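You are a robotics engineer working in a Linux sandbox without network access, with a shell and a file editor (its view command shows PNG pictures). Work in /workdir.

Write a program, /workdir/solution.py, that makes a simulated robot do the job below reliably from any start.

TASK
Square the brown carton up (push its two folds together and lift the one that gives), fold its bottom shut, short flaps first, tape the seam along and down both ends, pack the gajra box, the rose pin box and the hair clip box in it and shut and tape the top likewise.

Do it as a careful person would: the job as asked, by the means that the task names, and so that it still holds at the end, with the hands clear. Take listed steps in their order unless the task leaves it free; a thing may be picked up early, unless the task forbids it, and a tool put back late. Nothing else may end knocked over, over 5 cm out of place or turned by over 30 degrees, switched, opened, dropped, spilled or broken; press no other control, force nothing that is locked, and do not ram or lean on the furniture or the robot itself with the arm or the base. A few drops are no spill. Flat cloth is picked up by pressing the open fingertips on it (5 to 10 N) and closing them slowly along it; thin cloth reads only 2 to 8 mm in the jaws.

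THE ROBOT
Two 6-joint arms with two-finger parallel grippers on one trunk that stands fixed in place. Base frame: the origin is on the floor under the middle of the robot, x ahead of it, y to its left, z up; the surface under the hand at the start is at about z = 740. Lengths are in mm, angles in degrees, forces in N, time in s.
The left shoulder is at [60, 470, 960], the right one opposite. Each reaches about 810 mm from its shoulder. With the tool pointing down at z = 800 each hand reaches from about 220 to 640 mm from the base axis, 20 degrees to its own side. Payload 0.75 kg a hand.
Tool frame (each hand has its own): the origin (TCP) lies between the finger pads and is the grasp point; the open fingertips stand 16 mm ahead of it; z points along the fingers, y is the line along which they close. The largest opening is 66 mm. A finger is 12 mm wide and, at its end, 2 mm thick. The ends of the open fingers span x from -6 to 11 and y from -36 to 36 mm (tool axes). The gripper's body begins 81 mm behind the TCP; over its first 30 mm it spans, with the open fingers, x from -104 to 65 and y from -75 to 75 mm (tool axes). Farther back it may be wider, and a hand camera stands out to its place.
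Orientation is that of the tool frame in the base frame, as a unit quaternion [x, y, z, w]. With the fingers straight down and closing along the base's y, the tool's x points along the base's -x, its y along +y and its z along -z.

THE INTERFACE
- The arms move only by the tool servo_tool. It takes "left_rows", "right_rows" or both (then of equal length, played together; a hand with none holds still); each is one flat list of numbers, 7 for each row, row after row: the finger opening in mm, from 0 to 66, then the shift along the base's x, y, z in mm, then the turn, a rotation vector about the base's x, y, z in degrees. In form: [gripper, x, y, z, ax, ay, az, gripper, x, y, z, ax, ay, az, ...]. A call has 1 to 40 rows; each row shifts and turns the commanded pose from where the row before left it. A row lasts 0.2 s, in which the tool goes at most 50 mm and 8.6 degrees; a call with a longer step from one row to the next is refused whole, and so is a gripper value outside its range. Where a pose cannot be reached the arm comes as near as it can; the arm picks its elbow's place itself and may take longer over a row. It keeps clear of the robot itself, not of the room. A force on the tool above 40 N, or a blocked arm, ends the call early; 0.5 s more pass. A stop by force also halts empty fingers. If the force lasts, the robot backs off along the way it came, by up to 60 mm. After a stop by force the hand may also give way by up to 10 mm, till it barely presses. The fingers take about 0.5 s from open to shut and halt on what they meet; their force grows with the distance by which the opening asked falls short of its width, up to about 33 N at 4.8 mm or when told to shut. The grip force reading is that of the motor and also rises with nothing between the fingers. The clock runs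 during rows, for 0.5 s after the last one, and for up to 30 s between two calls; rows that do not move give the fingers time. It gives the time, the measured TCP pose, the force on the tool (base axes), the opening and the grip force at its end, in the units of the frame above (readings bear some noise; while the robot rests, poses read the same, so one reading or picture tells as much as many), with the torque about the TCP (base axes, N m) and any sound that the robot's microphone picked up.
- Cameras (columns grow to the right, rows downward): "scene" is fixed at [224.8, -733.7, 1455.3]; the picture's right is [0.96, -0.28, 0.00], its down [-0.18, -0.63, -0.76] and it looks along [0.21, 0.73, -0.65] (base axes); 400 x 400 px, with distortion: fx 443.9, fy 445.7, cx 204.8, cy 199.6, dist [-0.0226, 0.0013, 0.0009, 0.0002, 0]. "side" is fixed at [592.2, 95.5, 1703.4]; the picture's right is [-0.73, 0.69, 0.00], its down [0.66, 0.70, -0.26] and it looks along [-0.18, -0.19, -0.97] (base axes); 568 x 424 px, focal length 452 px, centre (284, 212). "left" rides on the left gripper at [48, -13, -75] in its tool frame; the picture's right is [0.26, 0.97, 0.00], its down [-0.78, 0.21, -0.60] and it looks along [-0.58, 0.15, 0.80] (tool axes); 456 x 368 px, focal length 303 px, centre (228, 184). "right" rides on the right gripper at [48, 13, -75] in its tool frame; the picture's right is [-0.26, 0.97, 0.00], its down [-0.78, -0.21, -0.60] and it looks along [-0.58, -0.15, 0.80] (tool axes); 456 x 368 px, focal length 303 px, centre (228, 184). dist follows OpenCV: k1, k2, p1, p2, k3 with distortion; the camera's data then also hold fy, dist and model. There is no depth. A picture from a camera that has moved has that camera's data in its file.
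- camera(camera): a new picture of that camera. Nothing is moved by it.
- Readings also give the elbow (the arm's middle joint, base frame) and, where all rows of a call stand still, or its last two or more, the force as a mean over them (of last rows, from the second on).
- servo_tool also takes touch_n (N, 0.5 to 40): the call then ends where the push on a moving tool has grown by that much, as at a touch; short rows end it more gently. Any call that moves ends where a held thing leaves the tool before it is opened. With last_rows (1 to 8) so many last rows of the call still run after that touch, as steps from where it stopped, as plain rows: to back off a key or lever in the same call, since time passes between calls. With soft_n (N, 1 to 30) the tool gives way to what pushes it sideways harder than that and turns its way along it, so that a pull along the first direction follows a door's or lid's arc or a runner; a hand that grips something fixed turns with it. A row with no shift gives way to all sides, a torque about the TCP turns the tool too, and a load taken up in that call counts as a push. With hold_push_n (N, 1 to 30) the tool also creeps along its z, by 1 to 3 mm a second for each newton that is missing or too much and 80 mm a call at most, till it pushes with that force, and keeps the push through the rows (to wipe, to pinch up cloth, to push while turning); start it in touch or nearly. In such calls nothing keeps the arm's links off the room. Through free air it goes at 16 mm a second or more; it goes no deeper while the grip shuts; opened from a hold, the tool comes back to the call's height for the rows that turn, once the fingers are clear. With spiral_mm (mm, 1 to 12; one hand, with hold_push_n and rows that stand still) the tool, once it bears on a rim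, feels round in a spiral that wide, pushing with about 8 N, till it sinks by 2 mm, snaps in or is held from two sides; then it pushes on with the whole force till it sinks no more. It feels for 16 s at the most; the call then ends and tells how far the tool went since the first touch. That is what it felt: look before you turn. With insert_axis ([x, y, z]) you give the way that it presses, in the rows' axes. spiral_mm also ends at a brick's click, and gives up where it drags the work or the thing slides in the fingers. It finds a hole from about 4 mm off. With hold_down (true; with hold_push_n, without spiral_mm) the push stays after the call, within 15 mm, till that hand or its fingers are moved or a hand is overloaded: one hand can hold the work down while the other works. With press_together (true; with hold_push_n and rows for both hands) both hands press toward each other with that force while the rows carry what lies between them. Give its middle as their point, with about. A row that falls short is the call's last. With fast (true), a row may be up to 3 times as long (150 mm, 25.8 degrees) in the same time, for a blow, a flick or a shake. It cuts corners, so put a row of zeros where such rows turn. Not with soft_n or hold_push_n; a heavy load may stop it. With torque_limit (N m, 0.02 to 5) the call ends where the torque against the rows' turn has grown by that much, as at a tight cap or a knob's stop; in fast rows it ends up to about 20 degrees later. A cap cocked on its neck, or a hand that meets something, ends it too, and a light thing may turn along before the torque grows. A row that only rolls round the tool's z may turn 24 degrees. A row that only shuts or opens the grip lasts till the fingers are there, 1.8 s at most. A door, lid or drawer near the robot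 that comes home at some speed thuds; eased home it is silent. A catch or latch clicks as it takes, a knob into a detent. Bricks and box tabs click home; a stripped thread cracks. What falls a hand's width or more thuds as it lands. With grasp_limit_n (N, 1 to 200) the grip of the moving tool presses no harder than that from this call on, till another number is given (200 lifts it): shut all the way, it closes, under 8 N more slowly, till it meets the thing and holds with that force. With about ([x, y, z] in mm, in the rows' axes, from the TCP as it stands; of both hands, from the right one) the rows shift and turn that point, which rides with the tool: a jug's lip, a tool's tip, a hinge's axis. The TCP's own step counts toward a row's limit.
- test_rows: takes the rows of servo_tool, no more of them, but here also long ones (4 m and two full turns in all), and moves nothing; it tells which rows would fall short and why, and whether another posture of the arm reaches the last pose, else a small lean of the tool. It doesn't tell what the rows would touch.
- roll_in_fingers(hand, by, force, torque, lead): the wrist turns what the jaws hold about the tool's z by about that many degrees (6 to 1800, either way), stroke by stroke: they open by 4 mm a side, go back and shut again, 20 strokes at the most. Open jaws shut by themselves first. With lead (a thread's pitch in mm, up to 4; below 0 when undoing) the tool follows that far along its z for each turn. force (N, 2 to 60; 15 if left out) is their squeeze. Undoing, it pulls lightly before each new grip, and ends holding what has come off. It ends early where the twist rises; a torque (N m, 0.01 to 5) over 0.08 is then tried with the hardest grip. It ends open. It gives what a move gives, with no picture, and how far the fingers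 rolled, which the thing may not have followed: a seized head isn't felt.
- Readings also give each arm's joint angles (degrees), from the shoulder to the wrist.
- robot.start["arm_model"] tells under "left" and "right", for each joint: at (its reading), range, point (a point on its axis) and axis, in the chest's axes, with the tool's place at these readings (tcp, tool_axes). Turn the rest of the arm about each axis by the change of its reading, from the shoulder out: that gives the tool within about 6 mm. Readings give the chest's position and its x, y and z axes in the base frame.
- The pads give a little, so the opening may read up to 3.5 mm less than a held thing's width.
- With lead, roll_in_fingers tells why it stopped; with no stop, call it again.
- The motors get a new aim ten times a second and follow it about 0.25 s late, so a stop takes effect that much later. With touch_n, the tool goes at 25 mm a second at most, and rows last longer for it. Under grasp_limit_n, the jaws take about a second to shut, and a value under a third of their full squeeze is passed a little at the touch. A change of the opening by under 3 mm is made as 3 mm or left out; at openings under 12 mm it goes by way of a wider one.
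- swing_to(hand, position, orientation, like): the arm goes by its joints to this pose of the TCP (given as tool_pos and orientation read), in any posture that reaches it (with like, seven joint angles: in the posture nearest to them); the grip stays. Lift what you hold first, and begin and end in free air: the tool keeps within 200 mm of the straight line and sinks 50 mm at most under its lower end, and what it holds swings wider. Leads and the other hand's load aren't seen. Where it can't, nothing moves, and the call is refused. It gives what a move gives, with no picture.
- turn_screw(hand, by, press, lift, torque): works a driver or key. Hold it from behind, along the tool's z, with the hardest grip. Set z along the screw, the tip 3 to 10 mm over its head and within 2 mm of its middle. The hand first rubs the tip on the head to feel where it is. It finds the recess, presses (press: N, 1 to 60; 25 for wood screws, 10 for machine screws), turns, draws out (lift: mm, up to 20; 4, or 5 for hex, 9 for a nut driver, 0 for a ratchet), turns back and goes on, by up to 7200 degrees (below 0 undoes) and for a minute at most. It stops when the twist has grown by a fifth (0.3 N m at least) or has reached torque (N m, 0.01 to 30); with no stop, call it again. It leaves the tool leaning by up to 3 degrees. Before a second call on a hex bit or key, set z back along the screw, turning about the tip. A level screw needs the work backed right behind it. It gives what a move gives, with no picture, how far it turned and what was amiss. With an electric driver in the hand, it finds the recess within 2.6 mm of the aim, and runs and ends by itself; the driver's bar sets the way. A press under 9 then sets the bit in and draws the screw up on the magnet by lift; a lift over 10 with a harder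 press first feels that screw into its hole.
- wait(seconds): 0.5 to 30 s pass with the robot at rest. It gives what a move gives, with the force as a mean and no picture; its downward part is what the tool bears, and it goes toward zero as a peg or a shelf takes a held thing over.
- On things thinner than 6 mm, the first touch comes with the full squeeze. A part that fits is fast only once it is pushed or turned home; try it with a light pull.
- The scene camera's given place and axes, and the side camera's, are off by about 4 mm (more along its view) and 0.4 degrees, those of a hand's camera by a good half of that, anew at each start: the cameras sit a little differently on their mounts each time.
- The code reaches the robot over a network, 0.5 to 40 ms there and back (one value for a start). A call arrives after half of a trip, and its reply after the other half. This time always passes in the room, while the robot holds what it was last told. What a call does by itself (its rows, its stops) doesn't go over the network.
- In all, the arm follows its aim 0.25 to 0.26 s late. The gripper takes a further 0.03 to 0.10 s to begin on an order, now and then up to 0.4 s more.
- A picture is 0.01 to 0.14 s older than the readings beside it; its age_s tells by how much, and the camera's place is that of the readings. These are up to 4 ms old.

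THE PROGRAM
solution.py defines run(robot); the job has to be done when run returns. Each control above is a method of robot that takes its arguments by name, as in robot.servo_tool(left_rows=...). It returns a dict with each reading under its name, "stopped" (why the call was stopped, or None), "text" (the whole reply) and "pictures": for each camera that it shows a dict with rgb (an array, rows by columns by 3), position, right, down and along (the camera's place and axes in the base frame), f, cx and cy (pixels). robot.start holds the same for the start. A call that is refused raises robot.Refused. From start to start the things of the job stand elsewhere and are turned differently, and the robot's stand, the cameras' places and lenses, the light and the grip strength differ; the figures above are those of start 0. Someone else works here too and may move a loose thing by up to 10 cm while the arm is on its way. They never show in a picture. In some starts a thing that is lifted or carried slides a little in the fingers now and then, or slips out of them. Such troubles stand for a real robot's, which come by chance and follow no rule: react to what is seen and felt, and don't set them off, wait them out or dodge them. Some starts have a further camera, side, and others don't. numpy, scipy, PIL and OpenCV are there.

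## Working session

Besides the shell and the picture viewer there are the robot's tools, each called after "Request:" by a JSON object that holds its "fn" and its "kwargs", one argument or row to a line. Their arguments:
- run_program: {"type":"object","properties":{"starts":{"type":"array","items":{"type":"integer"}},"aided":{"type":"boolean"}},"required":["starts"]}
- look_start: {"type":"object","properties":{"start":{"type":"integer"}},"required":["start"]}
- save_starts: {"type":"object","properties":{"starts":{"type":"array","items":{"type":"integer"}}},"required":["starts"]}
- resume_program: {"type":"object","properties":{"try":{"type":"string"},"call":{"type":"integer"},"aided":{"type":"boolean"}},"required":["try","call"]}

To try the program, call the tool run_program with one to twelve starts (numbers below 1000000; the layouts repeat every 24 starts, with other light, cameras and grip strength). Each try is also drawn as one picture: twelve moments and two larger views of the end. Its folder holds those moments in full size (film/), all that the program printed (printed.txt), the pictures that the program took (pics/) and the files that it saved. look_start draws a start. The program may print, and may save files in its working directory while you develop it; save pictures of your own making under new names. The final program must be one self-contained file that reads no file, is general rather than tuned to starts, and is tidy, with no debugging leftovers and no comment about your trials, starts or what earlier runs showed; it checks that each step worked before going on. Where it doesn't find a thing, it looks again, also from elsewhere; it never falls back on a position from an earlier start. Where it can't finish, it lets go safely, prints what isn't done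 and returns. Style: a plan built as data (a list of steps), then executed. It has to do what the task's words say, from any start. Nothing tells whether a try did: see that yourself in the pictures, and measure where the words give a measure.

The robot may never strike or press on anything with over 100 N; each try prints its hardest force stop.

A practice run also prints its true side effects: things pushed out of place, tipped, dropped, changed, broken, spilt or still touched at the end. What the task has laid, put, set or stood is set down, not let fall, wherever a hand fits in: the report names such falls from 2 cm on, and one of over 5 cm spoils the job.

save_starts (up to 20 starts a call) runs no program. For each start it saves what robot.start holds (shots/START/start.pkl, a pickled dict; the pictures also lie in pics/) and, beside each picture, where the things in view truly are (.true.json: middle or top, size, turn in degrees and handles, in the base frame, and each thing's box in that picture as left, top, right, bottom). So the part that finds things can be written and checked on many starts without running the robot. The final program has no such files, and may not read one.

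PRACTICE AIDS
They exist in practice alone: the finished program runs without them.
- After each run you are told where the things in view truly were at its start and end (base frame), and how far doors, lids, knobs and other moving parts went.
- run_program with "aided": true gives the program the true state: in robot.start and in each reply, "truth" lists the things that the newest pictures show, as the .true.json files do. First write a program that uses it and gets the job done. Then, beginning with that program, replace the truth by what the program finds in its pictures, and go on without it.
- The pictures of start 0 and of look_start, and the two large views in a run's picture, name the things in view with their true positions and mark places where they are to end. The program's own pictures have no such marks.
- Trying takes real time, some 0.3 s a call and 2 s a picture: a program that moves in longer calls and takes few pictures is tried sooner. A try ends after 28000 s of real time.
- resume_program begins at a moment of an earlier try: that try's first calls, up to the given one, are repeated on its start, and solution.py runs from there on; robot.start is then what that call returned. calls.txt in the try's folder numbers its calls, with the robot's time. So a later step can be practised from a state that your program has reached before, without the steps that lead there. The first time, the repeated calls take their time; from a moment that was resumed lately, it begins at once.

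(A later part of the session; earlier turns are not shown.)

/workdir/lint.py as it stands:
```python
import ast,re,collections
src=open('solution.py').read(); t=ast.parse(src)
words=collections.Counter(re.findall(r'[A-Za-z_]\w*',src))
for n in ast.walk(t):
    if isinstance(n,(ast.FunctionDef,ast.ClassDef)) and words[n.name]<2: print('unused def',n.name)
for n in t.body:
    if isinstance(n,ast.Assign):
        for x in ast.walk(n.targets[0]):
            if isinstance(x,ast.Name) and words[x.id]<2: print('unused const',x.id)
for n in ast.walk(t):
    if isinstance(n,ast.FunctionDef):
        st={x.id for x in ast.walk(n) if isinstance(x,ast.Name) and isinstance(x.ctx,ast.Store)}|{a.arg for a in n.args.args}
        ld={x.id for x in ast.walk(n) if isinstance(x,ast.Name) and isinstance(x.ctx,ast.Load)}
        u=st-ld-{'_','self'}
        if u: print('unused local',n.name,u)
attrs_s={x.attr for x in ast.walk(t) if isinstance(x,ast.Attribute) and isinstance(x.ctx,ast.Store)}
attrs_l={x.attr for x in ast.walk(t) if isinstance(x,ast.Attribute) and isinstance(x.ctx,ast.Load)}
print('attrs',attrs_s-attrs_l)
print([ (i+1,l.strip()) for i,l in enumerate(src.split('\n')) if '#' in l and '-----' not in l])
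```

View /workdir/m.png

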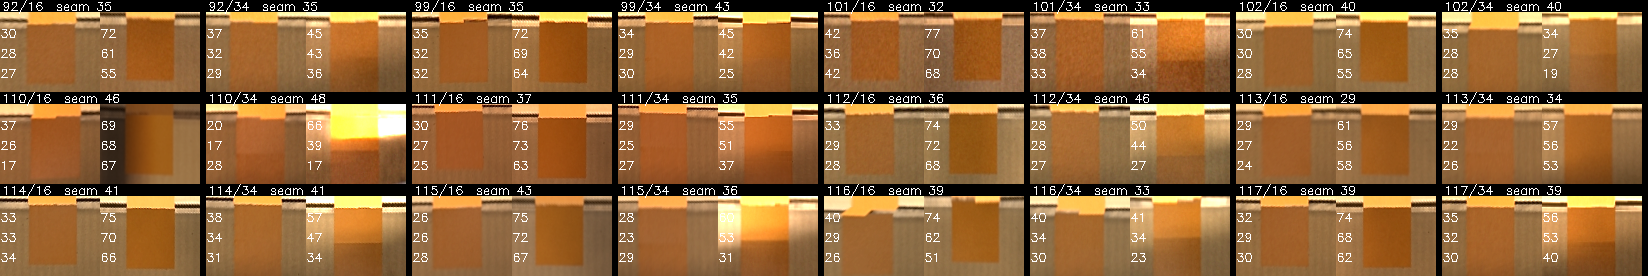

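```bash
cd /workdir && cat fin.sh; wc src/*.py; awk 'length>120{print FILENAME": "FNR}' src/*.py; cat src/main.py; ls runs | tail -14
```

```text
#!/bin/bash
cd /workdir && cat src/{head,core,shapes,eyes,moves,job,main}.py > solution.py && python3 -c "compile(open('solution.py').read(),'solution.py','exec')" && md5sum solution.py && wc solution.py
   337   1862  14686 src/core.py
   183    765  11099 src/dev.py
   362   2493  20912 src/eyes.py
    10     46    315 src/head.py
  1158   7544  63678 src/job.py
    43    220   1959 src/main.py
   125    766   5346 src/moves.py
   231   1467   9653 src/shapes.py
  2449  15163 127648 total
src/dev.py: 8
src/dev.py: 14
src/dev.py: 21
src/dev.py: 27
src/dev.py: 29
src/dev.py: 30
src/dev.py: 36
src/dev.py: 40
src/dev.py: 48
src/dev.py: 54
src/dev.py: 63
src/dev.py: 66
src/dev.py: 67
src/dev.py: 81
src/dev.py: 84
src/dev.py: 92
src/dev.py: 100
src/dev.py: 112
src/dev.py: 125
src/dev.py: 128
src/dev.py: 142
src/dev.py: 146
src/dev.py: 165


# ---------------------------------------------------------------- the plan

# Each stage is a list of steps. After trouble its stage begins again; steps that are done already do nothing.
SEALING = [(Job.fetch_gun,), (Job.fold_short_flap, "near"), (Job.fold_short_flap, "far"), (Job.raise_flap,),
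           (Job.shut_long_flaps,), (Job.tack_seam,), (Job.tape_seam,), (Job.end_taping,), (Job.check_tape,)]
PLAN = [
    ("find the things", [(Job.survey,), (Job.calibrate,)]),
    ("square the carton up", [(Job.find_stance,), (Job.clear_table,), (Job.slide_flat,), (Job.squeeze_open,),
                              (Job.stand_up,), (Job.bend_square,)]),
    ("shut and tape the bottom", SEALING),
    ("turn the carton over", [(Job.push_aside,), (Job.turn_over,)]),
    ("make room for the hand", [(Job.open_flap,)]),
    ("pack the gajra box", [(Job.hand_over, "gajra box"), (Job.pack, "gajra box", -1)]),
    ("pack the hair clip box", [(Job.hand_over, "hair clip box"), (Job.pack, "hair clip box", 1)]),
    ("pack the rose pin box", [(Job.hand_over, "rose pin box"), (Job.pack, "rose pin box", 0)]),
    ("shut and tape the top", SEALING),
]
ATTEMPTS = 12


def execute(job, name, steps):
    """Returns whether the stage got done."""
    for attempt in range(ATTEMPTS):
        job.attempt = attempt
        try:
            for action, *arguments in steps:
                action(job, *arguments)
            return True
        except Exception as trouble:  # whatever went wrong, the hands have to let go
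            print(f"Trying to {name}: {trouble}.")
            job.let_go()
    return False


def run(robot):
    job = Job(robot)
    for done, (name, steps) in enumerate(PLAN):
        if not execute(job, name, steps):
            print("Not done: " + "; ".join(name for name, _ in PLAN[done:]) + ".")
            return
    print("Perhaps not done: " + "; ".join(job.unsure) + "." if job.unsure else "The carton is packed and taped shut.")
131_start98
131_start99
132_start101
132_start102
132_start110
132_start111
132_start112
132_start113
132_start114
132_start115
132_start116
132_start117
132_start92
132_start99
```

```bash
cd /workdir && ./fin.sh && python3 lint.py; cp solution.py bak/final_e86.py
```

```text
97e49067637664cf3adb30b56de95d9a  solution.py
  2266  14398 116549 solution.py
unused def run
unused local patches {'eye'}
attrs {'far', 'near'}
[(95, "LENS = {hand: vec(48, 13 * side, -91) for hand, side in MIRROR.items()}  # a hand's camera, from the fingertips"), (98, 'STIFFNESS = vec(60, 250, 220, 30, 100, 30)  # N m per radian'), (99, 'FRICTION = vec(0.28, 0.57, 0.49, 0.11, 0.10, 0.27)  # degrees that a moving joint trails'), (100, 'SAG = vec(0, 1.0, 1.25, 7.0, 5.0, 0)  # degrees per metre of lever'), (583, '# hue of (log R/G, log G/B), how far it may stray either way, and the least saturation'), (1071, "HAND_ROOM = 242.0  # from the carton's middle, for a level hand at its long wall"), (2228, '# Each stage is a list of steps. After trouble its stage begins again; steps that are done already do nothing.'), (2254, 'except Exception as trouble:  # whatever went wrong, the hands have to let go')]
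```

Request:
{"fn": "run_program", "kwargs": {
  "starts": [118,119,120,121,122,123,124,125,126,127,128,129]
}}

```text
start 118: the program ran to its end; ended at 1793 s after 812 calls; force stops 0; side effects: none; picture: runs/133_start118/film.png
truly, at the start (base frame, mm): brown carton middle [465.0, -119.0, 742.0], turned -105.0 degrees; gajra box middle [305.0, 95.0, 758.0], turned -77.0 degrees; brown carton inside top [427.0, -109.0, 813.0], turned -105.0 degrees; rose pin box middle [610.0, 108.0, 755.0], turned -94.0 degrees; hair clip box middle [431.0, 88.0, 757.0], turned 60.0 degrees; brown carton back bottom flap middle [351.0, -233.0, 751.0], turned to 0.0 degrees (shut 90.0, open 0.0); brown carton back wall middle [429.0, -254.0, 751.0], turned to 178.0 degrees (shut 90.0, open 0.0); brown carton front bottom flap middle [387.0, -98.0, 742.0], turned to 0.0 degrees (shut 90.0, open 0.0); brown carton left bottom flap middle [398.0, -70.0, 748.0], turned to 0.0 degrees (shut 90.0, open 0.0); brown carton left wall middle [473.0, -90.0, 748.0], turned to 2.0 degrees (shut 90.0, open 0.0); brown carton back top flap middle [508.0, -275.0, 751.0], turned to 0.0 degrees (shut 90.0, open 0.0); brown carton front top flap middle [544.0, -140.0, 742.0], turned to 0.0 degrees (shut 90.0, open 0.0); brown carton left top flap middle [548.0, -110.0, 748.0], turned to 0.0 degrees (shut 90.0, open 0.0); carton leaflet middle [697.0, -190.0, 873.0], turned -90.0 degrees; red tape gun middle [412.0, -491.0, 769.0], turned 8.0 degrees
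truly, at the end (base frame, mm): brown carton middle [372.0, -88.0, 787.0], turned 166.0 degrees; red tape gun middle [417.0, -493.0, 769.0], turned 10.0 degrees; silk kerchief middle [413.0, -691.0, 765.0], its own corners [[305.0, -710.0, 804.0], [325.0, -595.0, 740.0], [553.0, -729.0, 741.0], [463.0, -815.0, 776.0]], 27% lying open
truly, parts that move: brown carton back bottom flap turns from 90 (shut) to 0 (open) degrees: 0 at the start, -1.6 to 90.4 on the way, 90 at the end; brown carton back wall turns from 90 (shut) to 0 (open) degrees: 178 at the start, 45 to 178 on the way, 90.4 at the end; brown carton front bottom flap turns from 90 (shut) to 0 (open) degrees: 0 at the start, -1.4 to 90.4 on the way, 90 at the end; brown carton left bottom flap turns from 90 (shut) to 0 (open) degrees: 0 at the start, 0 to 133.9 on the way, 89.7 at the end; brown carton left wall turns from 90 (shut) to 0 (open) degrees: 2 at the start, 2 to 135 on the way, 89.6 at the end; brown carton back top flap turns from 90 (shut) to 0 (open) degrees: 0 at the start, -112 to 90.3 on the way, 90.3 at the end; brown carton front top flap turns from 90 (shut) to 0 (open) degrees: 0 at the start, -1.4 to 90.3 on the way, 90.2 at the end; brown carton left top flap turns from 90 (shut) to 0 (open) degrees: 0 at the start, -0.1 to 129.1 on the way, 90 at the end
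Trying to shut and tape the top: the gun has slipped or caught on the carton.
Trying to shut and tape the top: stopped in row 4 (right hand): the held thing left the tool.
The carton is packed and taped shut.

start 119: the program ran to its end; ended at 1446 s after 657 calls; force stops 0; side effects: none; picture: runs/133_start119/film.png
truly, at the start (base frame, mm): brown carton middle [468.0, -66.0, 742.0], turned -102.0 degrees; gajra box middle [343.0, 144.0, 758.0], turned 130.0 degrees; brown carton inside top [430.0, -57.0, 813.0], turned -102.0 degrees; rose pin box middle [463.0, 199.0, 755.0], turned -84.0 degrees; hair clip box middle [646.0, 166.0, 757.0], turned 138.0 degrees; brown carton back bottom flap middle [359.0, -185.0, 751.0], turned to 0.0 degrees (shut 90.0, open 0.0); brown carton front bottom flap middle [389.0, -49.0, 742.0], turned to 0.0 degrees (shut 90.0, open 0.0); brown carton right bottom flap middle [357.0, -216.0, 744.0], turned to -0.0 degrees (shut 90.0, open 0.0); brown carton left bottom flap middle [399.0, -20.0, 748.0], turned to 0.0 degrees (shut 90.0, open 0.0); brown carton back wall middle [439.0, -203.0, 751.0], turned to 178.0 degrees (shut 90.0, open 0.0); brown carton left wall middle [475.0, -36.0, 748.0], turned to 2.0 degrees (shut 90.0, open 0.0); brown carton right wall middle [432.0, -232.0, 744.0], turned to 2.0 degrees (shut 90.0, open 0.0); brown carton left top flap middle [550.0, -53.0, 748.0], turned to 0.0 degrees (shut 90.0, open 0.0); brown carton back top flap middle [518.0, -220.0, 751.0], turned to 0.0 degrees (shut 90.0, open 0.0); brown carton right top flap middle [508.0, -248.0, 744.0], turned to -0.0 degrees (shut 90.0, open 0.0); brown carton front top flap middle [548.0, -83.0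, 742.0], turned to 0.0 degrees (shut 90.0, open 0.0)
truly, at the end (base frame, mm): brown carton middle [346.0, -88.0, 787.0], turned 160.0 degrees; red tape gun middle [457.0, -449.0, 769.0], turned -2.0 degrees; brown carton front top flap middle [358.0, -54.0, 833.0], turned to 90.1 degrees (shut 90.0, open 0.0); silk kerchief middle [463.0, -641.0, 765.0], its own corners [[355.0, -660.0, 804.0], [375.0, -545.0, 740.0], [603.0, -679.0, 741.0], [513.0, -765.0, 776.0]], 27% lying open; brown carton left top flap middle [432.0, -42.0, 829.0], turned to 90.0 degrees (shut 90.0, open 0.0); brown carton back top flap middle [382.0, 14.0, 833.0], turned to 90.3 degrees (shut 90.0, open 0.0); brown carton back wall middle [394.0, 48.0, 787.0], turned to 90.2 degrees (shut 90.0, open 0.0)
truly, parts that move: brown carton back bottom flap turns from 90 (shut) to 0 (open) degrees: 0 at the start, -1.3 to 90.4 on the way, 90 at the end; brown carton front bottom flap turns from 90 (shut) to 0 (open) degrees: 0 at the start, -0.3 to 90.3 on the way, 90 at the end; brown carton right bottom flap turns from 90 (shut) to 0 (open) degrees: -0 at the start, -0 to 130.1 on the way, 89.7 at the end; brown carton left bottom flap turns from 90 (shut) to 0 (open) degrees: 0 at the start, -0.2 to 135.3 on the way, 89.7 at the end; brown carton back wall turns from 90 (shut) to 0 (open) degrees: 178 at the start, 45 to 178 on the way, 90.2 at the end; brown carton left wall turns from 90 (shut) to 0 (open) degrees: 2 at the start, 2 to 135 on the way, 89.8 at the end; brown carton right wall turns from 90 (shut) to 0 (open) degrees: 2 at the start, 2 to 135 on the way, 89.8 at the end; brown carton left top flap turns from 90 (shut) to 0 (open) degrees: 0 at the start, 0 to 129.2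 on the way, 90 at the end
Trying to shut and tape the top: stopped (right hand): the held thing left the tool.
The carton is packed and taped shut.

start 120: the program ran to its end; ended at 1438 s after 638 calls; force stops 0; side effects: none; picture: runs/133_start120/film.png
truly, at the start (base frame, mm): gajra box middle [310.0, 107.0, 758.0], turned 60.0 degrees; brown carton inside top [397.0, -149.0, 813.0], turned -125.0 degrees; rose pin box middle [439.0, 51.0, 755.0], turned -34.0 degrees; hair clip box middle [628.0, 142.0, 757.0], turned -115.0 degrees; brown carton back wall middle [349.0, -286.0, 751.0], turned to 178.0 degrees (shut 90.0, open 0.0); brown carton back bottom flap middle [283.0, -239.0, 751.0], turned to 0.0 degrees (shut 90.0, open 0.0); brown carton front bottom flap middle [363.0, -125.0, 742.0], turned to 0.0 degrees (shut 90.0, open 0.0); brown carton left wall middle [447.0, -147.0, 748.0], turned to 2.0 degrees (shut 90.0, open 0.0); brown carton left bottom flap middle [384.0, -103.0, 748.0], turned to 0.0 degrees (shut 90.0, open 0.0); brown carton back top flap middle [416.0, -333.0, 751.0], turned to 0.0 degrees (shut 90.0, open 0.0); brown carton front top flap middle [496.0, -219.0, 742.0], turned to 0.0 degrees (shut 90.0, open 0.0); brown carton left top flap middle [510.0, -192.0, 748.0], turned to 0.0 degrees (shut 90.0, open 0.0); red tape gun middle [417.0, -457.0, 769.0], turned 11.0 degrees; carton leaflet middle [695.0, -189.0, 873.0], turned -91.0 degrees
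truly, at the end (base frame, mm): brown carton middle [348.0, -81.0, 787.0], turned 162.0 degrees; silk kerchief middle [413.0, -691.0, 765.0], its own corners [[305.0, -710.0, 804.0], [325.0, -595.0, 740.0], [553.0, -729.0, 741.0], [463.0, -815.0, 776.0]], 27% lying open; red tape gun middle [463.0, -460.0, 769.0], turned 9.0 degrees
truly, parts that move: brown carton back wall turns from 90 (shut) to 0 (open) degrees: 178 at the start, 45 to 178 on the way, 90.5 at the end; brown carton back bottom flap turns from 90 (shut) to 0 (open) degrees: 0 at the start, -2.4 to 90.4 on the way, 90 at the end; brown carton front bottom flap turns from 90 (shut) to 0 (open) degrees: 0 at the start, 0 to 90.4 on the way, 90 at the end; brown carton left wall turns from 90 (shut) to 0 (open) degrees: 2 at the start, 2 to 135 on the way, 89.5 at the end; brown carton left bottom flap turns from 90 (shut) to 0 (open) degrees: 0 at the start, -0.2 to 134.7 on the way, 89.7 at the end; brown carton back top flap turns from 90 (shut) to 0 (open) degrees: 0 at the start, -114.2 to 90.3 on the way, 90.3 at the end; brown carton front top flap turns from 90 (shut) to 0 (open) degrees: 0 at the start, -2.2 to 90.3 on the way, 90.3 at the end; brown carton left top flap turns from 90 (shut) to 0 (open) degrees: 0 at the start, 0 to 129.4 on the way, 90 at the end
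The carton is packed and taped shut.

start 121: the program ran to its end; ended at 1556 s after 709 calls; force stops 1, the hardest at 40 N; side effects: none; picture: runs/133_start121/film.png
truly, at the start (base frame, mm): brown carton middle [399.0, -132.0, 742.0], turned -96.0 degrees; gajra box middle [331.0, 94.0, 758.0], turned -88.0 degrees; brown carton inside top [360.0, -128.0, 813.0], turned -96.0 degrees; rose pin box middle [476.0, 47.0, 755.0], turned -46.0 degrees; hair clip box middle [611.0, 98.0, 757.0], turned 100.0 degrees; brown carton left wall middle [402.0, -102.0, 748.0], turned to 2.0 degrees (shut 90.0, open 0.0); brown carton back wall middle [385.0, -271.0, 751.0], turned to 178.0 degrees (shut 90.0, open 0.0); brown carton left bottom flap middle [325.0, -94.0, 748.0], turned to 0.0 degrees (shut 90.0, open 0.0); brown carton front bottom flap middle [318.0, -124.0, 742.0], turned to 0.0 degrees (shut 90.0, open 0.0); brown carton back bottom flap middle [304.0, -263.0, 751.0], turned to 0.0 degrees (shut 90.0, open 0.0); brown carton left top flap middle [479.0, -110.0, 748.0], turned to 0.0 degrees (shut 90.0, open 0.0); brown carton front top flap middle [480.0, -140.0, 742.0], turned to 0.0 degrees (shut 90.0, open 0.0); brown carton back top flap middle [466.0, -280.0, 751.0], turned to 0.0 degrees (shut 90.0, open 0.0); brown carton right wall middle [382.0, -301.0, 744.0], turned to 2.0 degrees (shut 90.0, open 0.0); brown carton right bottom flap middle [305.0, -293.0, 744.0], turned to -0.0 degrees (shut 90.0, open 0.0); brown carton right top flap middle [459.0, -309.0, 744.0], turned to -0.0 degrees (shut 90.0, open 0.0)
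truly, at the end (base frame, mm): brown carton middle [352.0, -94.0, 787.0], turned 159.0 degrees; red tape gun middle [480.0, -484.0, 769.0], turned 6.0 degrees; brown carton front top flap middle [365.0, -60.0, 833.0], turned to 90.2 degrees (shut 90.0, open 0.0); brown carton left top flap middle [439.0, -50.0, 829.0], turned to 90.0 degrees (shut 90.0, open 0.0); brown carton right top flap middle [316.0, -3.0, 829.0], turned to 90.0 degrees (shut 90.0, open 0.0)
truly, parts that move: brown carton left wall turns from 90 (shut) to 0 (open) degrees: 2 at the start, 2 to 135 on the way, 89.7 at the end; brown carton back wall turns from 90 (shut) to 0 (open) degrees: 178 at the start, 45 to 178 on the way, 90.3 at the end; brown carton left bottom flap turns from 90 (shut) to 0 (open) degrees: 0 at the start, -0.3 to 138.3 on the way, 89.7 at the end; brown carton front bottom flap turns from 90 (shut) to 0 (open) degrees: 0 at the start, -0.4 to 90.4 on the way, 90 at the end; brown carton back bottom flap turns from 90 (shut) to 0 (open) degrees: 0 at the start, -0.9 to 90.4 on the way, 90 at the end; brown carton left top flap turns from 90 (shut) to 0 (open) degrees: 0 at the start, 0 to 129.2 on the way, 90 at the end; brown carton front top flap turns from 90 (shut) to 0 (open) degrees: 0 at the start, -1.3 to 90.4 on the way, 90.2 at the end; brown carton back top flap turns from 90 (shut) to 0 (open) degrees: 0 at the start, -115.9 to 90.3 on the way, 90.3 at the end
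Trying to shut and tape the bottom: stopped in row 1 (right hand): the held thing left the tool.
Trying to shut and tape the top: the fingers did not get the gun's handle.
The carton is packed and taped shut.

start 122: the program ran to its end; ended at 1732 s after 764 calls; force stops 0; side effects: none; picture: runs/133_start122/film.png
truly, at the start (base frame, mm): brown carton middle [415.0, -110.0, 742.0], turned -98.0 degrees; gajra box middle [347.0, 162.0, 758.0], turned -63.0 degrees; brown carton inside top [376.0, -105.0, 813.0], turned -98.0 degrees; rose pin box middle [447.0, 85.0, 755.0], turned 90.0 degrees; hair clip box middle [583.0, 137.0, 757.0], turned 79.0 degrees; brown carton back wall middle [395.0, -249.0, 751.0], turned to 178.0 degrees (shut 90.0, open 0.0); brown carton back bottom flap middle [314.0, -237.0, 751.0], turned to 0.0 degrees (shut 90.0, open 0.0); brown carton back top flap middle [475.0, -260.0, 751.0], turned to 0.0 degrees (shut 90.0, open 0.0); brown carton front bottom flap middle [334.0, -99.0, 742.0], turned to 0.0 degrees (shut 90.0, open 0.0); brown carton left wall middle [419.0, -80.0, 748.0], turned to 2.0 degrees (shut 90.0, open 0.0); brown carton left bottom flap middle [342.0, -69.0, 748.0], turned to 0.0 degrees (shut 90.0, open 0.0); brown carton front top flap middle [495.0, -122.0, 742.0], turned to 0.0 degrees (shut 90.0, open 0.0); brown carton left top flap middle [496.0, -91.0, 748.0], turned to 0.0 degrees (shut 90.0, open 0.0); red tape gun middle [427.0, -432.0, 769.0], turned 4.0 degrees; carton leaflet middle [724.0, -231.0, 873.0], turned -96.0 degrees
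truly, at the end (base frame, mm): brown carton middle [360.0, -88.0, 787.0], turned 163.0 degrees; red tape gun middle [443.0, -420.0, 769.0], turned 15.0 degrees; silk kerchief middle [464.0, -649.0, 763.0], its own corners [[367.0, -687.0, 801.0], [328.0, -612.0, 740.0], [608.0, -665.0, 742.0], [514.0, -765.0, 776.0]], 27% lying open
truly, parts that move: brown carton back wall turns from 90 (shut) to 0 (open) degrees: 178 at the start, 45 to 178 on the way, 90.6 at the end; brown carton back bottom flap turns from 90 (shut) to 0 (open) degrees: 0 at the start, -1.3 to 90.4 on the way, 90 at the end; brown carton back top flap turns from 90 (shut) to 0 (open) degrees: 0 at the start, -116.6 to 90.4 on the way, 90.3 at the end; brown carton front bottom flap turns from 90 (shut) to 0 (open) degrees: 0 at the start, 0 to 90.4 on the way, 90 at the end; brown carton left wall turns from 90 (shut) to 0 (open) degrees: 2 at the start, 2 to 135 on the way, 89.4 at the end; brown carton left bottom flap turns from 90 (shut) to 0 (open) degrees: 0 at the start, 0 to 134.8 on the way, 89.7 at the end; brown carton front top flap turns from 90 (shut) to 0 (open) degrees: 0 at the start, -1.4 to 90.4 on the way, 90.2 at the end; brown carton left top flap turns from 90 (shut) to 0 (open) degrees: 0 at the start, 0 to 127.7 on the way, 90 at the end
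Trying to pack the rose pin box: stopped in row 6 (right hand): the held thing left the tool.
Trying to shut and tape the top: stopped in row 8 (right hand): the held thing left the tool.
Trying to shut and tape the top: the gun's roller is not to be seen over the seam.
The carton is packed and taped shut.

start 123: the program ran to its end; ended at 1845 s after 815 calls; force stops 0; side effects: none; picture: runs/133_start123/film.png
truly, at the start (base frame, mm): brown carton middle [445.0, -131.0, 742.0], turned -96.0 degrees; gajra box middle [299.0, 128.0, 758.0], turned -166.0 degrees; brown carton inside top [406.0, -126.0, 813.0], turned -96.0 degrees; rose pin box middle [430.0, 150.0, 755.0], turned -90.0 degrees; hair clip box middle [459.0, 25.0, 757.0], turned -9.0 degrees; brown carton back bottom flap middle [350.0, -261.0, 751.0], turned to 0.0 degrees (shut 90.0, open 0.0); brown carton right bottom flap middle [350.0, -291.0, 744.0], turned to -0.0 degrees (shut 90.0, open 0.0); brown carton back wall middle [430.0, -270.0, 751.0], turned to 178.0 degrees (shut 90.0, open 0.0); brown carton right wall middle [427.0, -300.0, 744.0], turned to 2.0 degrees (shut 90.0, open 0.0); brown carton front bottom flap middle [364.0, -122.0, 742.0], turned to 0.0 degrees (shut 90.0, open 0.0); brown carton left bottom flap middle [371.0, -92.0, 748.0], turned to 0.0 degrees (shut 90.0, open 0.0); brown carton left wall middle [448.0, -101.0, 748.0], turned to 2.0 degrees (shut 90.0, open 0.0); brown carton back top flap middle [511.0, -278.0, 751.0], turned to 0.0 degrees (shut 90.0, open 0.0); brown carton right top flap middle [504.0, -308.0, 744.0], turned to -0.0 degrees (shut 90.0, open 0.0); brown carton front top flap middle [526.0, -139.0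, 742.0], turned to 0.0 degrees (shut 90.0, open 0.0); brown carton left top flap middle [525.0, -109.0, 748.0], turned to 0.0 degrees (shut 90.0, open 0.0)
truly, at the end (base frame, mm): brown carton middle [356.0, -71.0, 787.0], turned 163.0 degrees; silk kerchief middle [413.0, -691.0, 765.0], its own corners [[305.0, -710.0, 804.0], [325.0, -595.0, 740.0], [553.0, -729.0, 741.0], [463.0, -815.0, 776.0]], 27% lying open; red tape gun middle [412.0, -483.0, 769.0], turned 6.0 degrees; brown carton back top flap middle [386.0, 32.0, 833.0], turned to 90.3 degrees (shut 90.0, open 0.0); brown carton back wall middle [397.0, 67.0, 787.0], turned to 90.6 degrees (shut 90.0, open 0.0); brown carton right top flap middle [313.0, 17.0, 829.0], turned to 90.0 degrees (shut 90.0, open 0.0)
truly, parts that move: brown carton back bottom flap turns from 90 (shut) to 0 (open) degrees: 0 at the start, -0.6 to 90.4 on the way, 90 at the end; brown carton right bottom flap turns from 90 (shut) to 0 (open) degrees: -0 at the start, -0 to 135.9 on the way, 89.7 at the end; brown carton back wall turns from 90 (shut) to 0 (open) degrees: 178 at the start, 45 to 178 on the way, 90.6 at the end; brown carton right wall turns from 90 (shut) to 0 (open) degrees: 2 at the start, 2 to 135 on the way, 89.4 at the end; brown carton front bottom flap turns from 90 (shut) to 0 (open) degrees: 0 at the start, -0.2 to 90.4 on the way, 90 at the end; brown carton left bottom flap turns from 90 (shut) to 0 (open) degrees: 0 at the start, -0.3 to 135.6 on the way, 89.7 at the end; brown carton left wall turns from 90 (shut) to 0 (open) degrees: 2 at the start, 2 to 135 on the way, 89.4 at the end; brown carton back top flap turns from 90 (shut) to 0 (open) degrees: 0 at the start, -107.8 to 90.3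 on the way, 90.3 at the end
Trying to shut and tape the bottom: stopped in row 26 (right hand): the held thing left the tool.
Trying to shut and tape the top: stopped in row 5 (right hand): the held thing left the tool.
The carton is packed and taped shut.

start 124: the program ran to its end; ended at 1696 s after 751 calls; force stops 0; side effects: none; picture: runs/133_start124/film.png
truly, at the start (base frame, mm): brown carton middle [439.0, -140.0, 742.0], turned -88.0 degrees; gajra box middle [303.0, 68.0, 758.0], turned 88.0 degrees; brown carton inside top [400.0, -141.0, 813.0], turned -88.0 degrees; rose pin box middle [416.0, 136.0, 755.0], turned -105.0 degrees; hair clip box middle [506.0, 98.0, 757.0], turned -107.0 degrees; brown carton back bottom flap middle [364.0, -283.0, 751.0], turned to 0.0 degrees (shut 90.0, open 0.0); brown carton front bottom flap middle [358.0, -143.0, 742.0], turned to 0.0 degrees (shut 90.0, open 0.0); brown carton left bottom flap middle [361.0, -113.0, 748.0], turned to 0.0 degrees (shut 90.0, open 0.0); brown carton back wall middle [445.0, -280.0, 751.0], turned to 178.0 degrees (shut 90.0, open 0.0); brown carton left wall middle [438.0, -110.0, 748.0], turned to 2.0 degrees (shut 90.0, open 0.0); brown carton back top flap middle [526.0, -276.0, 751.0], turned to -0.0 degrees (shut 90.0, open 0.0); brown carton front top flap middle [520.0, -136.0, 742.0], turned to 0.0 degrees (shut 90.0, open 0.0); brown carton left top flap middle [515.0, -106.0, 748.0], turned to 0.0 degrees (shut 90.0, open 0.0); carton leaflet middle [655.0, -183.0, 873.0], turned -89.0 degrees; red tape gun middle [432.0, -499.0, 769.0], turned 3.0 degrees
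truly, at the end (base frame, mm): brown carton middle [350.0, -87.0, 787.0], turned 161.0 degrees; silk kerchief middle [413.0, -691.0, 765.0], its own corners [[305.0, -710.0, 804.0], [325.0, -595.0, 740.0], [553.0, -729.0, 741.0], [463.0, -815.0, 776.0]], 27% lying open; red tape gun middle [444.0, -503.0, 769.0], turned 4.0 degrees; brown carton back top flap middle [385.0, 15.0, 833.0], turned to 90.3 degrees (shut 90.0, open 0.0); brown carton back wall middle [396.0, 49.0, 787.0], turned to 90.1 degrees (shut 90.0, open 0.0); brown carton right top flap middle [311.0, 2.0, 829.0], turned to 90.0 degrees (shut 90.0, open 0.0)
truly, parts that move: brown carton back bottom flap turns from 90 (shut) to 0 (open) degrees: 0 at the start, -1.8 to 90.4 on the way, 90 at the end; brown carton front bottom flap turns from 90 (shut) to 0 (open) degrees: 0 at the start, -0.1 to 90.4 on the way, 89.9 at the end; brown carton left bottom flap turns from 90 (shut) to 0 (open) degrees: 0 at the start, -0.3 to 136.6 on the way, 89.7 at the end; brown carton back wall turns from 90 (shut) to 0 (open) degrees: 178 at the start, 45 to 178 on the way, 90.1 at the end; brown carton left wall turns from 90 (shut) to 0 (open) degrees: 2 at the start, 2 to 135 on the way, 89.9 at the end; brown carton back top flap turns from 90 (shut) to 0 (open) degrees: -0 at the start, -112.2 to 90.3 on the way, 90.3 at the end; brown carton front top flap turns from 90 (shut) to 0 (open) degrees: 0 at the start, -5.1 to 90.3 on the way, 90.2 at the end; brown carton left top flap turns from 90 (shut) to 0 (open) degrees: 0 at the start, 0 to 128.3 on the way, 90 at the end
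Trying to shut and tape the bottom: the tape does not stick to the wall.
The carton is packed and taped shut.

start 125: the program ran to its end; ended at 1770 s after 830 calls; force stops 0; side effects: none; picture: runs/133_start125/film.png
truly, at the start (base frame, mm): brown carton middle [443.0, -216.0, 742.0], turned -90.0 degrees; gajra box middle [353.0, 4.0, 758.0], turned -86.0 degrees; brown carton inside top [403.0, -216.0, 813.0], turned -90.0 degrees; rose pin box middle [453.0, 4.0, 755.0], turned -95.0 degrees; hair clip box middle [595.0, -95.0, 757.0], turned 84.0 degrees; brown carton right bottom flap middle [366.0, -386.0, 744.0], turned to -0.0 degrees (shut 90.0, open 0.0); brown carton right wall middle [443.0, -386.0, 744.0], turned to 2.0 degrees (shut 90.0, open 0.0); brown carton back bottom flap middle [362.0, -356.0, 751.0], turned to 0.0 degrees (shut 90.0, open 0.0); brown carton back wall middle [443.0, -356.0, 751.0], turned to 178.0 degrees (shut 90.0, open 0.0); brown carton right top flap middle [520.0, -386.0, 744.0], turned to -0.0 degrees (shut 90.0, open 0.0); red tape gun middle [462.0, -587.0, 769.0], turned 2.0 degrees; brown carton back top flap middle [524.0, -356.0, 751.0], turned to 0.0 degrees (shut 90.0, open 0.0); brown carton left bottom flap middle [366.0, -186.0, 748.0], turned to 0.0 degrees (shut 90.0, open 0.0); brown carton left wall middle [443.0, -186.0, 748.0], turned to 2.0 degrees (shut 90.0, open 0.0); brown carton front bottom flap middle [362.0, -216.0, 742.0], turned to 0.0 degrees (shut 90.0, open 0.0); brown carton left top flap middle [520.0, -186.0, 748.0], turned to 0.0 degrees (shut 90.0, open 0.0)
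truly, at the end (base frame, mm): brown carton middle [367.0, -125.0, 787.0], turned 163.0 degrees; red tape gun middle [495.0, -591.0, 769.0], turned 3.0 degrees; silk kerchief middle [463.0, -791.0, 765.0], its own corners [[355.0, -810.0, 804.0], [375.0, -695.0, 740.0], [603.0, -829.0, 741.0], [513.0, -915.0, 776.0]], 27% lying open
truly, parts that move: brown carton right bottom flap turns from 90 (shut) to 0 (open) degrees: -0 at the start, -0 to 134.7 on the way, 89.8 at the end; brown carton right wall turns from 90 (shut) to 0 (open) degrees: 2 at the start, 2 to 135 on the way, 88.4 at the end; brown carton back bottom flap turns from 90 (shut) to 0 (open) degrees: 0 at the start, -1.7 to 90.4 on the way, 90 at the end; brown carton back wall turns from 90 (shut) to 0 (open) degrees: 178 at the start, 45 to 178 on the way, 91.6 at the end; brown carton right top flap turns from 90 (shut) to 0 (open) degrees: -0 at the start, -0.2 to 131.4 on the way, 90 at the end; brown carton back top flap turns from 90 (shut) to 0 (open) degrees: 0 at the start, -114.5 to 90.4 on the way, 90.3 at the end; brown carton left bottom flap turns from 90 (shut) to 0 (open) degrees: 0 at the start, 0 to 137.6 on the way, 89.7 at the end; brown carton left wall turns from 90 (shut) to 0 (open) degrees: 2 at the start, 2 to 135 on the way, 88.4 at the end
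The carton is packed and taped shut.

start 126: the program ran to its end; ended at 1836 s after 820 calls; force stops 0; side effects: none; picture: runs/133_start126/film.png
truly, at the start (base frame, mm): brown carton middle [366.0, -62.0, 742.0], turned -60.0 degrees; gajra box middle [390.0, 175.0, 758.0], turned 152.0 degrees; brown carton inside top [332.0, -82.0, 813.0], turned -60.0 degrees; rose pin box middle [699.0, 173.0, 755.0], turned -49.0 degrees; hair clip box middle [523.0, 90.0, 757.0], turned 48.0 degrees; brown carton left top flap middle [418.0, 3.0, 748.0], turned to 0.0 degrees (shut 90.0, open 0.0); brown carton left bottom flap middle [284.0, -75.0, 748.0], turned to 0.0 degrees (shut 90.0, open 0.0); brown carton left wall middle [351.0, -36.0, 748.0], turned to 2.0 degrees (shut 90.0, open 0.0); brown carton front bottom flap middle [296.0, -103.0, 742.0], turned to 0.0 degrees (shut 90.0, open 0.0); brown carton front top flap middle [436.0, -21.0, 742.0], turned to 0.0 degrees (shut 90.0, open 0.0); brown carton back bottom flap middle [366.0, -224.0, 751.0], turned to 0.0 degrees (shut 90.0, open 0.0); brown carton back wall middle [437.0, -183.0, 751.0], turned to 178.0 degrees (shut 90.0, open 0.0); brown carton right bottom flap middle [385.0, -248.0, 744.0], turned to -0.0 degrees (shut 90.0, open 0.0); brown carton right wall middle [452.0, -209.0, 744.0], turned to 2.0 degrees (shut 90.0, open 0.0); brown carton back top flap middle [507.0, -142.0, 751.0], turned to 0.0 degrees (shut 90.0, open 0.0)
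truly, at the end (base frame, mm): brown carton middle [352.0, -88.0, 787.0], turned 161.0 degrees; silk kerchief middle [463.0, -641.0, 765.0], its own corners [[355.0, -660.0, 804.0], [375.0, -545.0, 740.0], [603.0, -679.0, 741.0], [513.0, -765.0, 776.0]], 27% lying open; red tape gun middle [446.0, -408.0, 769.0], turned -5.0 degrees; brown carton back top flap middle [387.0, 14.0, 833.0], turned to 90.3 degrees (shut 90.0, open 0.0); brown carton back wall middle [399.0, 48.0, 787.0], turned to 90.1 degrees (shut 90.0, open 0.0); brown carton right top flap middle [313.0, 2.0, 829.0], turned to 90.0 degrees (shut 90.0, open 0.0)
truly, parts that move: brown carton left top flap turns from 90 (shut) to 0 (open) degrees: 0 at the start, -0.5 to 129 on the way, 90 at the end; brown carton left bottom flap turns from 90 (shut) to 0 (open) degrees: 0 at the start, -0.2 to 136.8 on the way, 89.7 at the end; brown carton left wall turns from 90 (shut) to 0 (open) degrees: 2 at the start, 2 to 135 on the way, 89.9 at the end; brown carton front bottom flap turns from 90 (shut) to 0 (open) degrees: 0 at the start, -0.1 to 90.4 on the way, 90.2 at the end; brown carton front top flap turns from 90 (shut) to 0 (open) degrees: 0 at the start, -0.8 to 90.3 on the way, 90.2 at the end; brown carton back bottom flap turns from 90 (shut) to 0 (open) degrees: 0 at the start, -0.3 to 90.4 on the way, 90 at the end; brown carton back wall turns from 90 (shut) to 0 (open) degrees: 178 at the start, 45 to 178 on the way, 90.1 at the end; brown carton right bottom flap turns from 90 (shut) to 0 (open) degrees: -0 at the start, -0 to 138.7 on the way, 89.7 at the end
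Trying to shut and tape the top: the tape does not stick to the seam.
The carton is packed and taped shut.

start 127: the program ran to its end; ended at 1856 s after 813 calls; force stops 1, the hardest at 40 N; side effects: none; picture: runs/133_start127/film.png
truly, at the start (base frame, mm): brown carton middle [407.0, -83.0, 742.0], turned -70.0 degrees; gajra box middle [349.0, 160.0, 758.0], turned -168.0 degrees; brown carton inside top [370.0, -97.0, 813.0], turned -70.0 degrees; rose pin box middle [494.0, 107.0, 755.0], turned 159.0 degrees; hair clip box middle [644.0, 159.0, 757.0], turned -176.0 degrees; brown carton left bottom flap middle [324.0, -82.0, 748.0], turned to 0.0 degrees (shut 90.0, open 0.0); brown carton front bottom flap middle [331.0, -112.0, 742.0], turned to 0.0 degrees (shut 90.0, open 0.0); brown carton left wall middle [396.0, -55.0, 748.0], turned to 2.0 degrees (shut 90.0, open 0.0); brown carton back bottom flap middle [379.0, -243.0, 751.0], turned to 0.0 degrees (shut 90.0, open 0.0); brown carton back wall middle [456.0, -215.0, 751.0], turned to 178.0 degrees (shut 90.0, open 0.0); brown carton right bottom flap middle [393.0, -270.0, 744.0], turned to -0.0 degrees (shut 90.0, open 0.0); brown carton left top flap middle [469.0, -28.0, 748.0], turned to 0.0 degrees (shut 90.0, open 0.0); brown carton front top flap middle [483.0, -55.0, 742.0], turned to 0.0 degrees (shut 90.0, open 0.0); brown carton right wall middle [466.0, -243.0, 744.0], turned to 2.0 degrees (shut 90.0, open 0.0); brown carton back top flap middle [532.0, -186.0, 751.0], turned to 0.0 degrees (shut 90.0, open 0.0); brown carton right top flap middle [539.0, -216.0, 744.0], turned to -0.0 degrees (shut 90.0, open 0.0)
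truly, at the end (base frame, mm): brown carton middle [359.0, -83.0, 787.0], turned 160.0 degrees; silk kerchief middle [463.0, -641.0, 765.0], its own corners [[355.0, -660.0, 804.0], [375.0, -545.0, 740.0], [603.0, -679.0, 741.0], [513.0, -765.0, 776.0]], 27% lying open; red tape gun middle [469.0, -446.0, 769.0], turned -11.0 degrees; brown carton back top flap middle [395.0, 19.0, 833.0], turned to 90.3 degrees (shut 90.0, open 0.0); brown carton right top flap middle [321.0, 7.0, 829.0], turned to 90.0 degrees (shut 90.0, open 0.0); brown carton back wall middle [407.0, 52.0, 787.0], turned to 90.5 degrees (shut 90.0, open 0.0)
truly, parts that move: brown carton left bottom flap turns from 90 (shut) to 0 (open) degrees: 0 at the start, -0.3 to 133.7 on the way, 89.7 at the end; brown carton front bottom flap turns from 90 (shut) to 0 (open) degrees: 0 at the start, -0.2 to 90.4 on the way, 90 at the end; brown carton left wall turns from 90 (shut) to 0 (open) degrees: 2 at the start, 2 to 135 on the way, 89.5 at the end; brown carton back bottom flap turns from 90 (shut) to 0 (open) degrees: 0 at the start, -0.1 to 90.4 on the way, 90 at the end; brown carton back wall turns from 90 (shut) to 0 (open) degrees: 178 at the start, 45 to 178 on the way, 90.5 at the end; brown carton right bottom flap turns from 90 (shut) to 0 (open) degrees: -0 at the start, -0 to 137 on the way, 89.7 at the end; brown carton left top flap turns from 90 (shut) to 0 (open) degrees: 0 at the start, 0 to 128.2 on the way, 90 at the end; brown carton front top flap turns from 90 (shut) to 0 (open) degrees: 0 at the start, -0.5 to 90.3 on the way, 90.2 at the end
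Trying to find the things: the hair clip box is not to be seen.
Trying to shut and tape the bottom: stopped in row 4 (right hand): the held thing left the tool.
Trying to shut and tape the top: the gun has slipped or caught on the carton.
Trying to shut and tape the top: stopped in row 24 (right hand): the held thing left the tool.
Trying to shut and tape the top: stopped in row 23 (right hand): the force on the tool passed its limit at 40 N (the readings are from after the stop).
The carton is packed and taped shut.

start 128: the program ran to its end; ended at 1449 s after 626 calls; force stops 0; side effects: none; picture: runs/133_start128/film.png
truly, at the start (base frame, mm): brown carton middle [393.0, -116.0, 742.0], turned -90.0 degrees; gajra box middle [303.0, 104.0, 758.0], turned -86.0 degrees; brown carton inside top [353.0, -116.0, 813.0], turned -90.0 degrees; rose pin box middle [423.0, 45.0, 755.0], turned -91.0 degrees; hair clip box middle [591.0, 103.0, 757.0], turned 123.0 degrees; brown carton back wall middle [393.0, -256.0, 751.0], turned to 178.0 degrees (shut 90.0, open 0.0); brown carton back bottom flap middle [312.0, -256.0, 751.0], turned to 0.0 degrees (shut 90.0, open 0.0); brown carton left wall middle [393.0, -86.0, 748.0], turned to 2.0 degrees (shut 90.0, open 0.0); brown carton front bottom flap middle [312.0, -116.0, 742.0], turned to 0.0 degrees (shut 90.0, open 0.0); brown carton right wall middle [393.0, -286.0, 744.0], turned to 2.0 degrees (shut 90.0, open 0.0); brown carton left bottom flap middle [316.0, -86.0, 748.0], turned to 0.0 degrees (shut 90.0, open 0.0); brown carton right bottom flap middle [316.0, -286.0, 744.0], turned to -0.0 degrees (shut 90.0, open 0.0); brown carton back top flap middle [474.0, -256.0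, 751.0], turned to 0.0 degrees (shut 90.0, open 0.0); brown carton front top flap middle [474.0, -116.0, 742.0], turned to 0.0 degrees (shut 90.0, open 0.0); brown carton left top flap middle [470.0, -86.0, 748.0], turned to 0.0 degrees (shut 90.0, open 0.0); brown carton right top flap middle [470.0, -286.0, 744.0], turned to -0.0 degrees (shut 90.0, open 0.0)
truly, at the end (base frame, mm): brown carton middle [351.0, -90.0, 787.0], turned 159.0 degrees; silk kerchief middle [413.0, -691.0, 765.0], its own corners [[305.0, -710.0, 804.0], [325.0, -595.0, 740.0], [553.0, -729.0, 741.0], [463.0, -815.0, 776.0]], 27% lying open; red tape gun middle [421.0, -486.0, 769.0], turned 6.0 degrees; brown carton back top flap middle [385.0, 12.0, 833.0], turned to 90.3 degrees (shut 90.0, open 0.0); brown carton right top flap middle [313.0, 2.0, 829.0], turned to 90.0 degrees (shut 90.0, open 0.0); brown carton back wall middle [398.0, 45.0, 787.0], turned to 91.7 degrees (shut 90.0, open 0.0)
truly, parts that move: brown carton back wall turns from 90 (shut) to 0 (open) degrees: 178 at the start, 45 to 178 on the way, 91.7 at the end; brown carton back bottom flap turns from 90 (shut) to 0 (open) degrees: 0 at the start, -0.6 to 90.3 on the way, 90 at the end; brown carton left wall turns from 90 (shut) to 0 (open) degrees: 2 at the start, 2 to 135 on the way, 88.3 at the end; brown carton front bottom flap turns from 90 (shut) to 0 (open) degrees: 0 at the start, 0 to 90.4 on the way, 90 at the end; brown carton right wall turns from 90 (shut) to 0 (open) degrees: 2 at the start, 2 to 135 on the way, 88.3 at the end; brown carton left bottom flap turns from 90 (shut) to 0 (open) degrees: 0 at the start, 0 to 134.2 on the way, 89.7 at the end; brown carton right bottom flap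 turns from 90 (shut) to 0 (open) degrees: -0 at the start, -0 to 133 on the way, 89.8 at the end; brown carton back top flap turns from 90 (shut) to 0 (open) degrees: 0 at the start, -115.6 to 90.3 on the way, 90.3 at the end
The carton is packed and taped shut.

start 129: the program ran to its end; ended at 1629 s after 756 calls; force stops 0; side effects: none; picture: runs/133_start129/film.png
truly, at the start (base frame, mm): gajra box middle [384.0, 162.0, 758.0], turned -173.0 degrees; brown carton inside top [386.0, -123.0, 813.0], turned -102.0 degrees; rose pin box middle [500.0, 32.0, 755.0], turned -174.0 degrees; hair clip box middle [626.0, 151.0, 757.0], turned -68.0 degrees; brown carton left bottom flap middle [355.0, -85.0, 748.0], turned to 0.0 degrees (shut 90.0, open 0.0); brown carton front bottom flap middle [345.0, -114.0, 742.0], turned to 0.0 degrees (shut 90.0, open 0.0); brown carton left wall middle [431.0, -102.0, 748.0], turned to 2.0 degrees (shut 90.0, open 0.0); brown carton back bottom flap middle [315.0, -250.0, 751.0], turned to 0.0 degrees (shut 90.0, open 0.0); brown carton back wall middle [394.0, -268.0, 751.0], turned to 178.0 degrees (shut 90.0, open 0.0); brown carton right bottom flap middle [312.0, -280.0, 744.0], turned to -0.0 degrees (shut 90.0, open 0.0); brown carton right wall middle [388.0, -297.0, 744.0], turned to 2.0 degrees (shut 90.0, open 0.0); brown carton left top flap middle [506.0, -118.0, 748.0], turned to 0.0 degrees (shut 90.0, open 0.0); brown carton front top flap middle [504.0, -149.0, 742.0], turned to 0.0 degrees (shut 90.0, open 0.0); brown carton back top flap middle [474.0, -285.0, 751.0], turned to 0.0 degrees (shut 90.0, open 0.0); brown carton right top flap middle [463.0, -314.0, 744.0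], turned to -0.0 degrees (shut 90.0, open 0.0); carton leaflet middle [716.0, -156.0, 873.0], turned -91.0 degrees
truly, at the end (base frame, mm): brown carton middle [356.0, -86.0, 787.0], turned 164.0 degrees; red tape gun middle [460.0, -476.0, 769.0], turned -14.0 degrees; brown carton front top flap middle [366.0, -52.0, 833.0], turned to 90.2 degrees (shut 90.0, open 0.0); brown carton back top flap middle [383.0, 19.0, 833.0], turned to 90.3 degrees (shut 90.0, open 0.0); brown carton back wall middle [393.0, 53.0, 787.0], turned to 91.6 degrees (shut 90.0, open 0.0); brown carton left top flap middle [438.0, -36.0, 829.0], turned to 90.0 degrees (shut 90.0, open 0.0)
truly, parts that move: brown carton left bottom flap turns from 90 (shut) to 0 (open) degrees: 0 at the start, -0.4 to 132.3 on the way, 89.7 at the end; brown carton front bottom flap turns from 90 (shut) to 0 (open) degrees: 0 at the start, 0 to 90.4 on the way, 90 at the end; brown carton left wall turns from 90 (shut) to 0 (open) degrees: 2 at the start, 2 to 135 on the way, 88.4 at the end; brown carton back bottom flap turns from 90 (shut) to 0 (open) degrees: 0 at the start, -0.3 to 90.4 on the way, 90 at the end; brown carton back wall turns from 90 (shut) to 0 (open) degrees: 178 at the start, 45 to 178 on the way, 91.6 at the end; brown carton right bottom flap turns from 90 (shut) to 0 (open) degrees: -0 at the start, -0 to 134.3 on the way, 89.7 at the end; brown carton right wall turns from 90 (shut) to 0 (open) degrees: 2 at the start, 2 to 135 on the way, 88.4 at the end; brown carton left top flap turns from 90 (shut) to 0 (open) degrees: 0 at the start, -0.1 to 129.3 on the way, 90 at the end
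Trying to shut and tape the top: the gun has slipped or caught on the carton.
The carton is packed and taped shut.
```

```bash
cd /workdir; ls runs/133_start118; ls runs/133_start118/film; ls runs/133_start118/pics | tail -20; ls runs/133_start118/pics | wc -l; cat mont.py; sed -n '/def check_tape/,/^    def [a-z_]*(self.*):$/p' src/job.py | head -80
```

```text
calls.txt
film
film.png
pics
printed.txt
solution.py
00_0s.png
01_437s.png
02_676s.png
03_880s.png
04_1028s.png
05_1162s.png
06_1241s.png
07_1527s.png
08_1622s.png
09_1680s.png
10_1764s.png
11_1793s.png
833_side.json
833_side.png
834_scene.json
834_scene.png
835_side.json
835_side.png
836_scene.json
836_scene.png
837_side.json
837_side.png
838_scene.json
838_scene.png
839_side.json
839_side.png
840_scene.json
840_scene.png
843_right.json
843_right.png
846_right.json
846_right.png
434
#!/usr/bin/env python3
"""mont.py out cols scale files..."""
import sys,cv2,numpy as np,os
out,cols,sc=sys.argv[1],int(sys.argv[2]),float(sys.argv[3])
ims=[]
for f in sys.argv[4:]:
    im=cv2.imread(f)
    im=cv2.resize(im,None,fx=sc,fy=sc,interpolation=cv2.INTER_CUBIC if sc>1 else cv2.INTER_AREA)
    cv2.putText(im,os.path.basename(f)[:-4],(4,16),0,0.55,(0,255,255),2)
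    ims.append(im)
H=max(i.shape[0] for i in ims);W=max(i.shape[1] for i in ims)
rows=(len(ims)+cols-1)//cols
M=np.zeros((rows*H,cols*W,3),np.uint8)
for k,i in enumerate(ims):
    M[k//cols*H:k//cols*H+i.shape[0],k%cols*W:k%cols*W+i.shape[1]]=i
cv2.imwrite(out,M)
    def check_tape(self):
        """Looks for gaps in the tape, and once more from elsewhere if there seem to be any."""
        carton, views = self.find_carton(), self.eyes.views()

        def is_bare(place):
            normal, least = (Z, 0.2) if place[2] == carton.top() else (level(place - carton.at()), 0.09)
            stripes = [view.stripe(place, az(carton.yaw + 90)) for view in views
                       if unit(view.origin - place) @ normal > 0.25]
            return max((stripe for stripe in stripes if stripe is not None), default=1) < least

        for turn in (0, -50):
            views += self.look_at_wall("far", turn) + self.look_at_wall("near", -turn)
            gaps = [part for part, places in carton.tape().items() if any(map(is_bare, places))]
            if not gaps:
                break
        self.rest("right")
        self.gaps += gaps
        self.taped -= {part for part in gaps if self.gaps.count(part) < 3}
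        if not self.is_taped():
            raise Trouble("the tape has a gap on the " + " and the ".join(gaps))
        self.unsure += [f"the {'top' if self.packed else 'bottom'} tape on the {part}" for part in gaps]

    # ------------------------------------------------------------ turning over and packing

    def push_aside(self):
```

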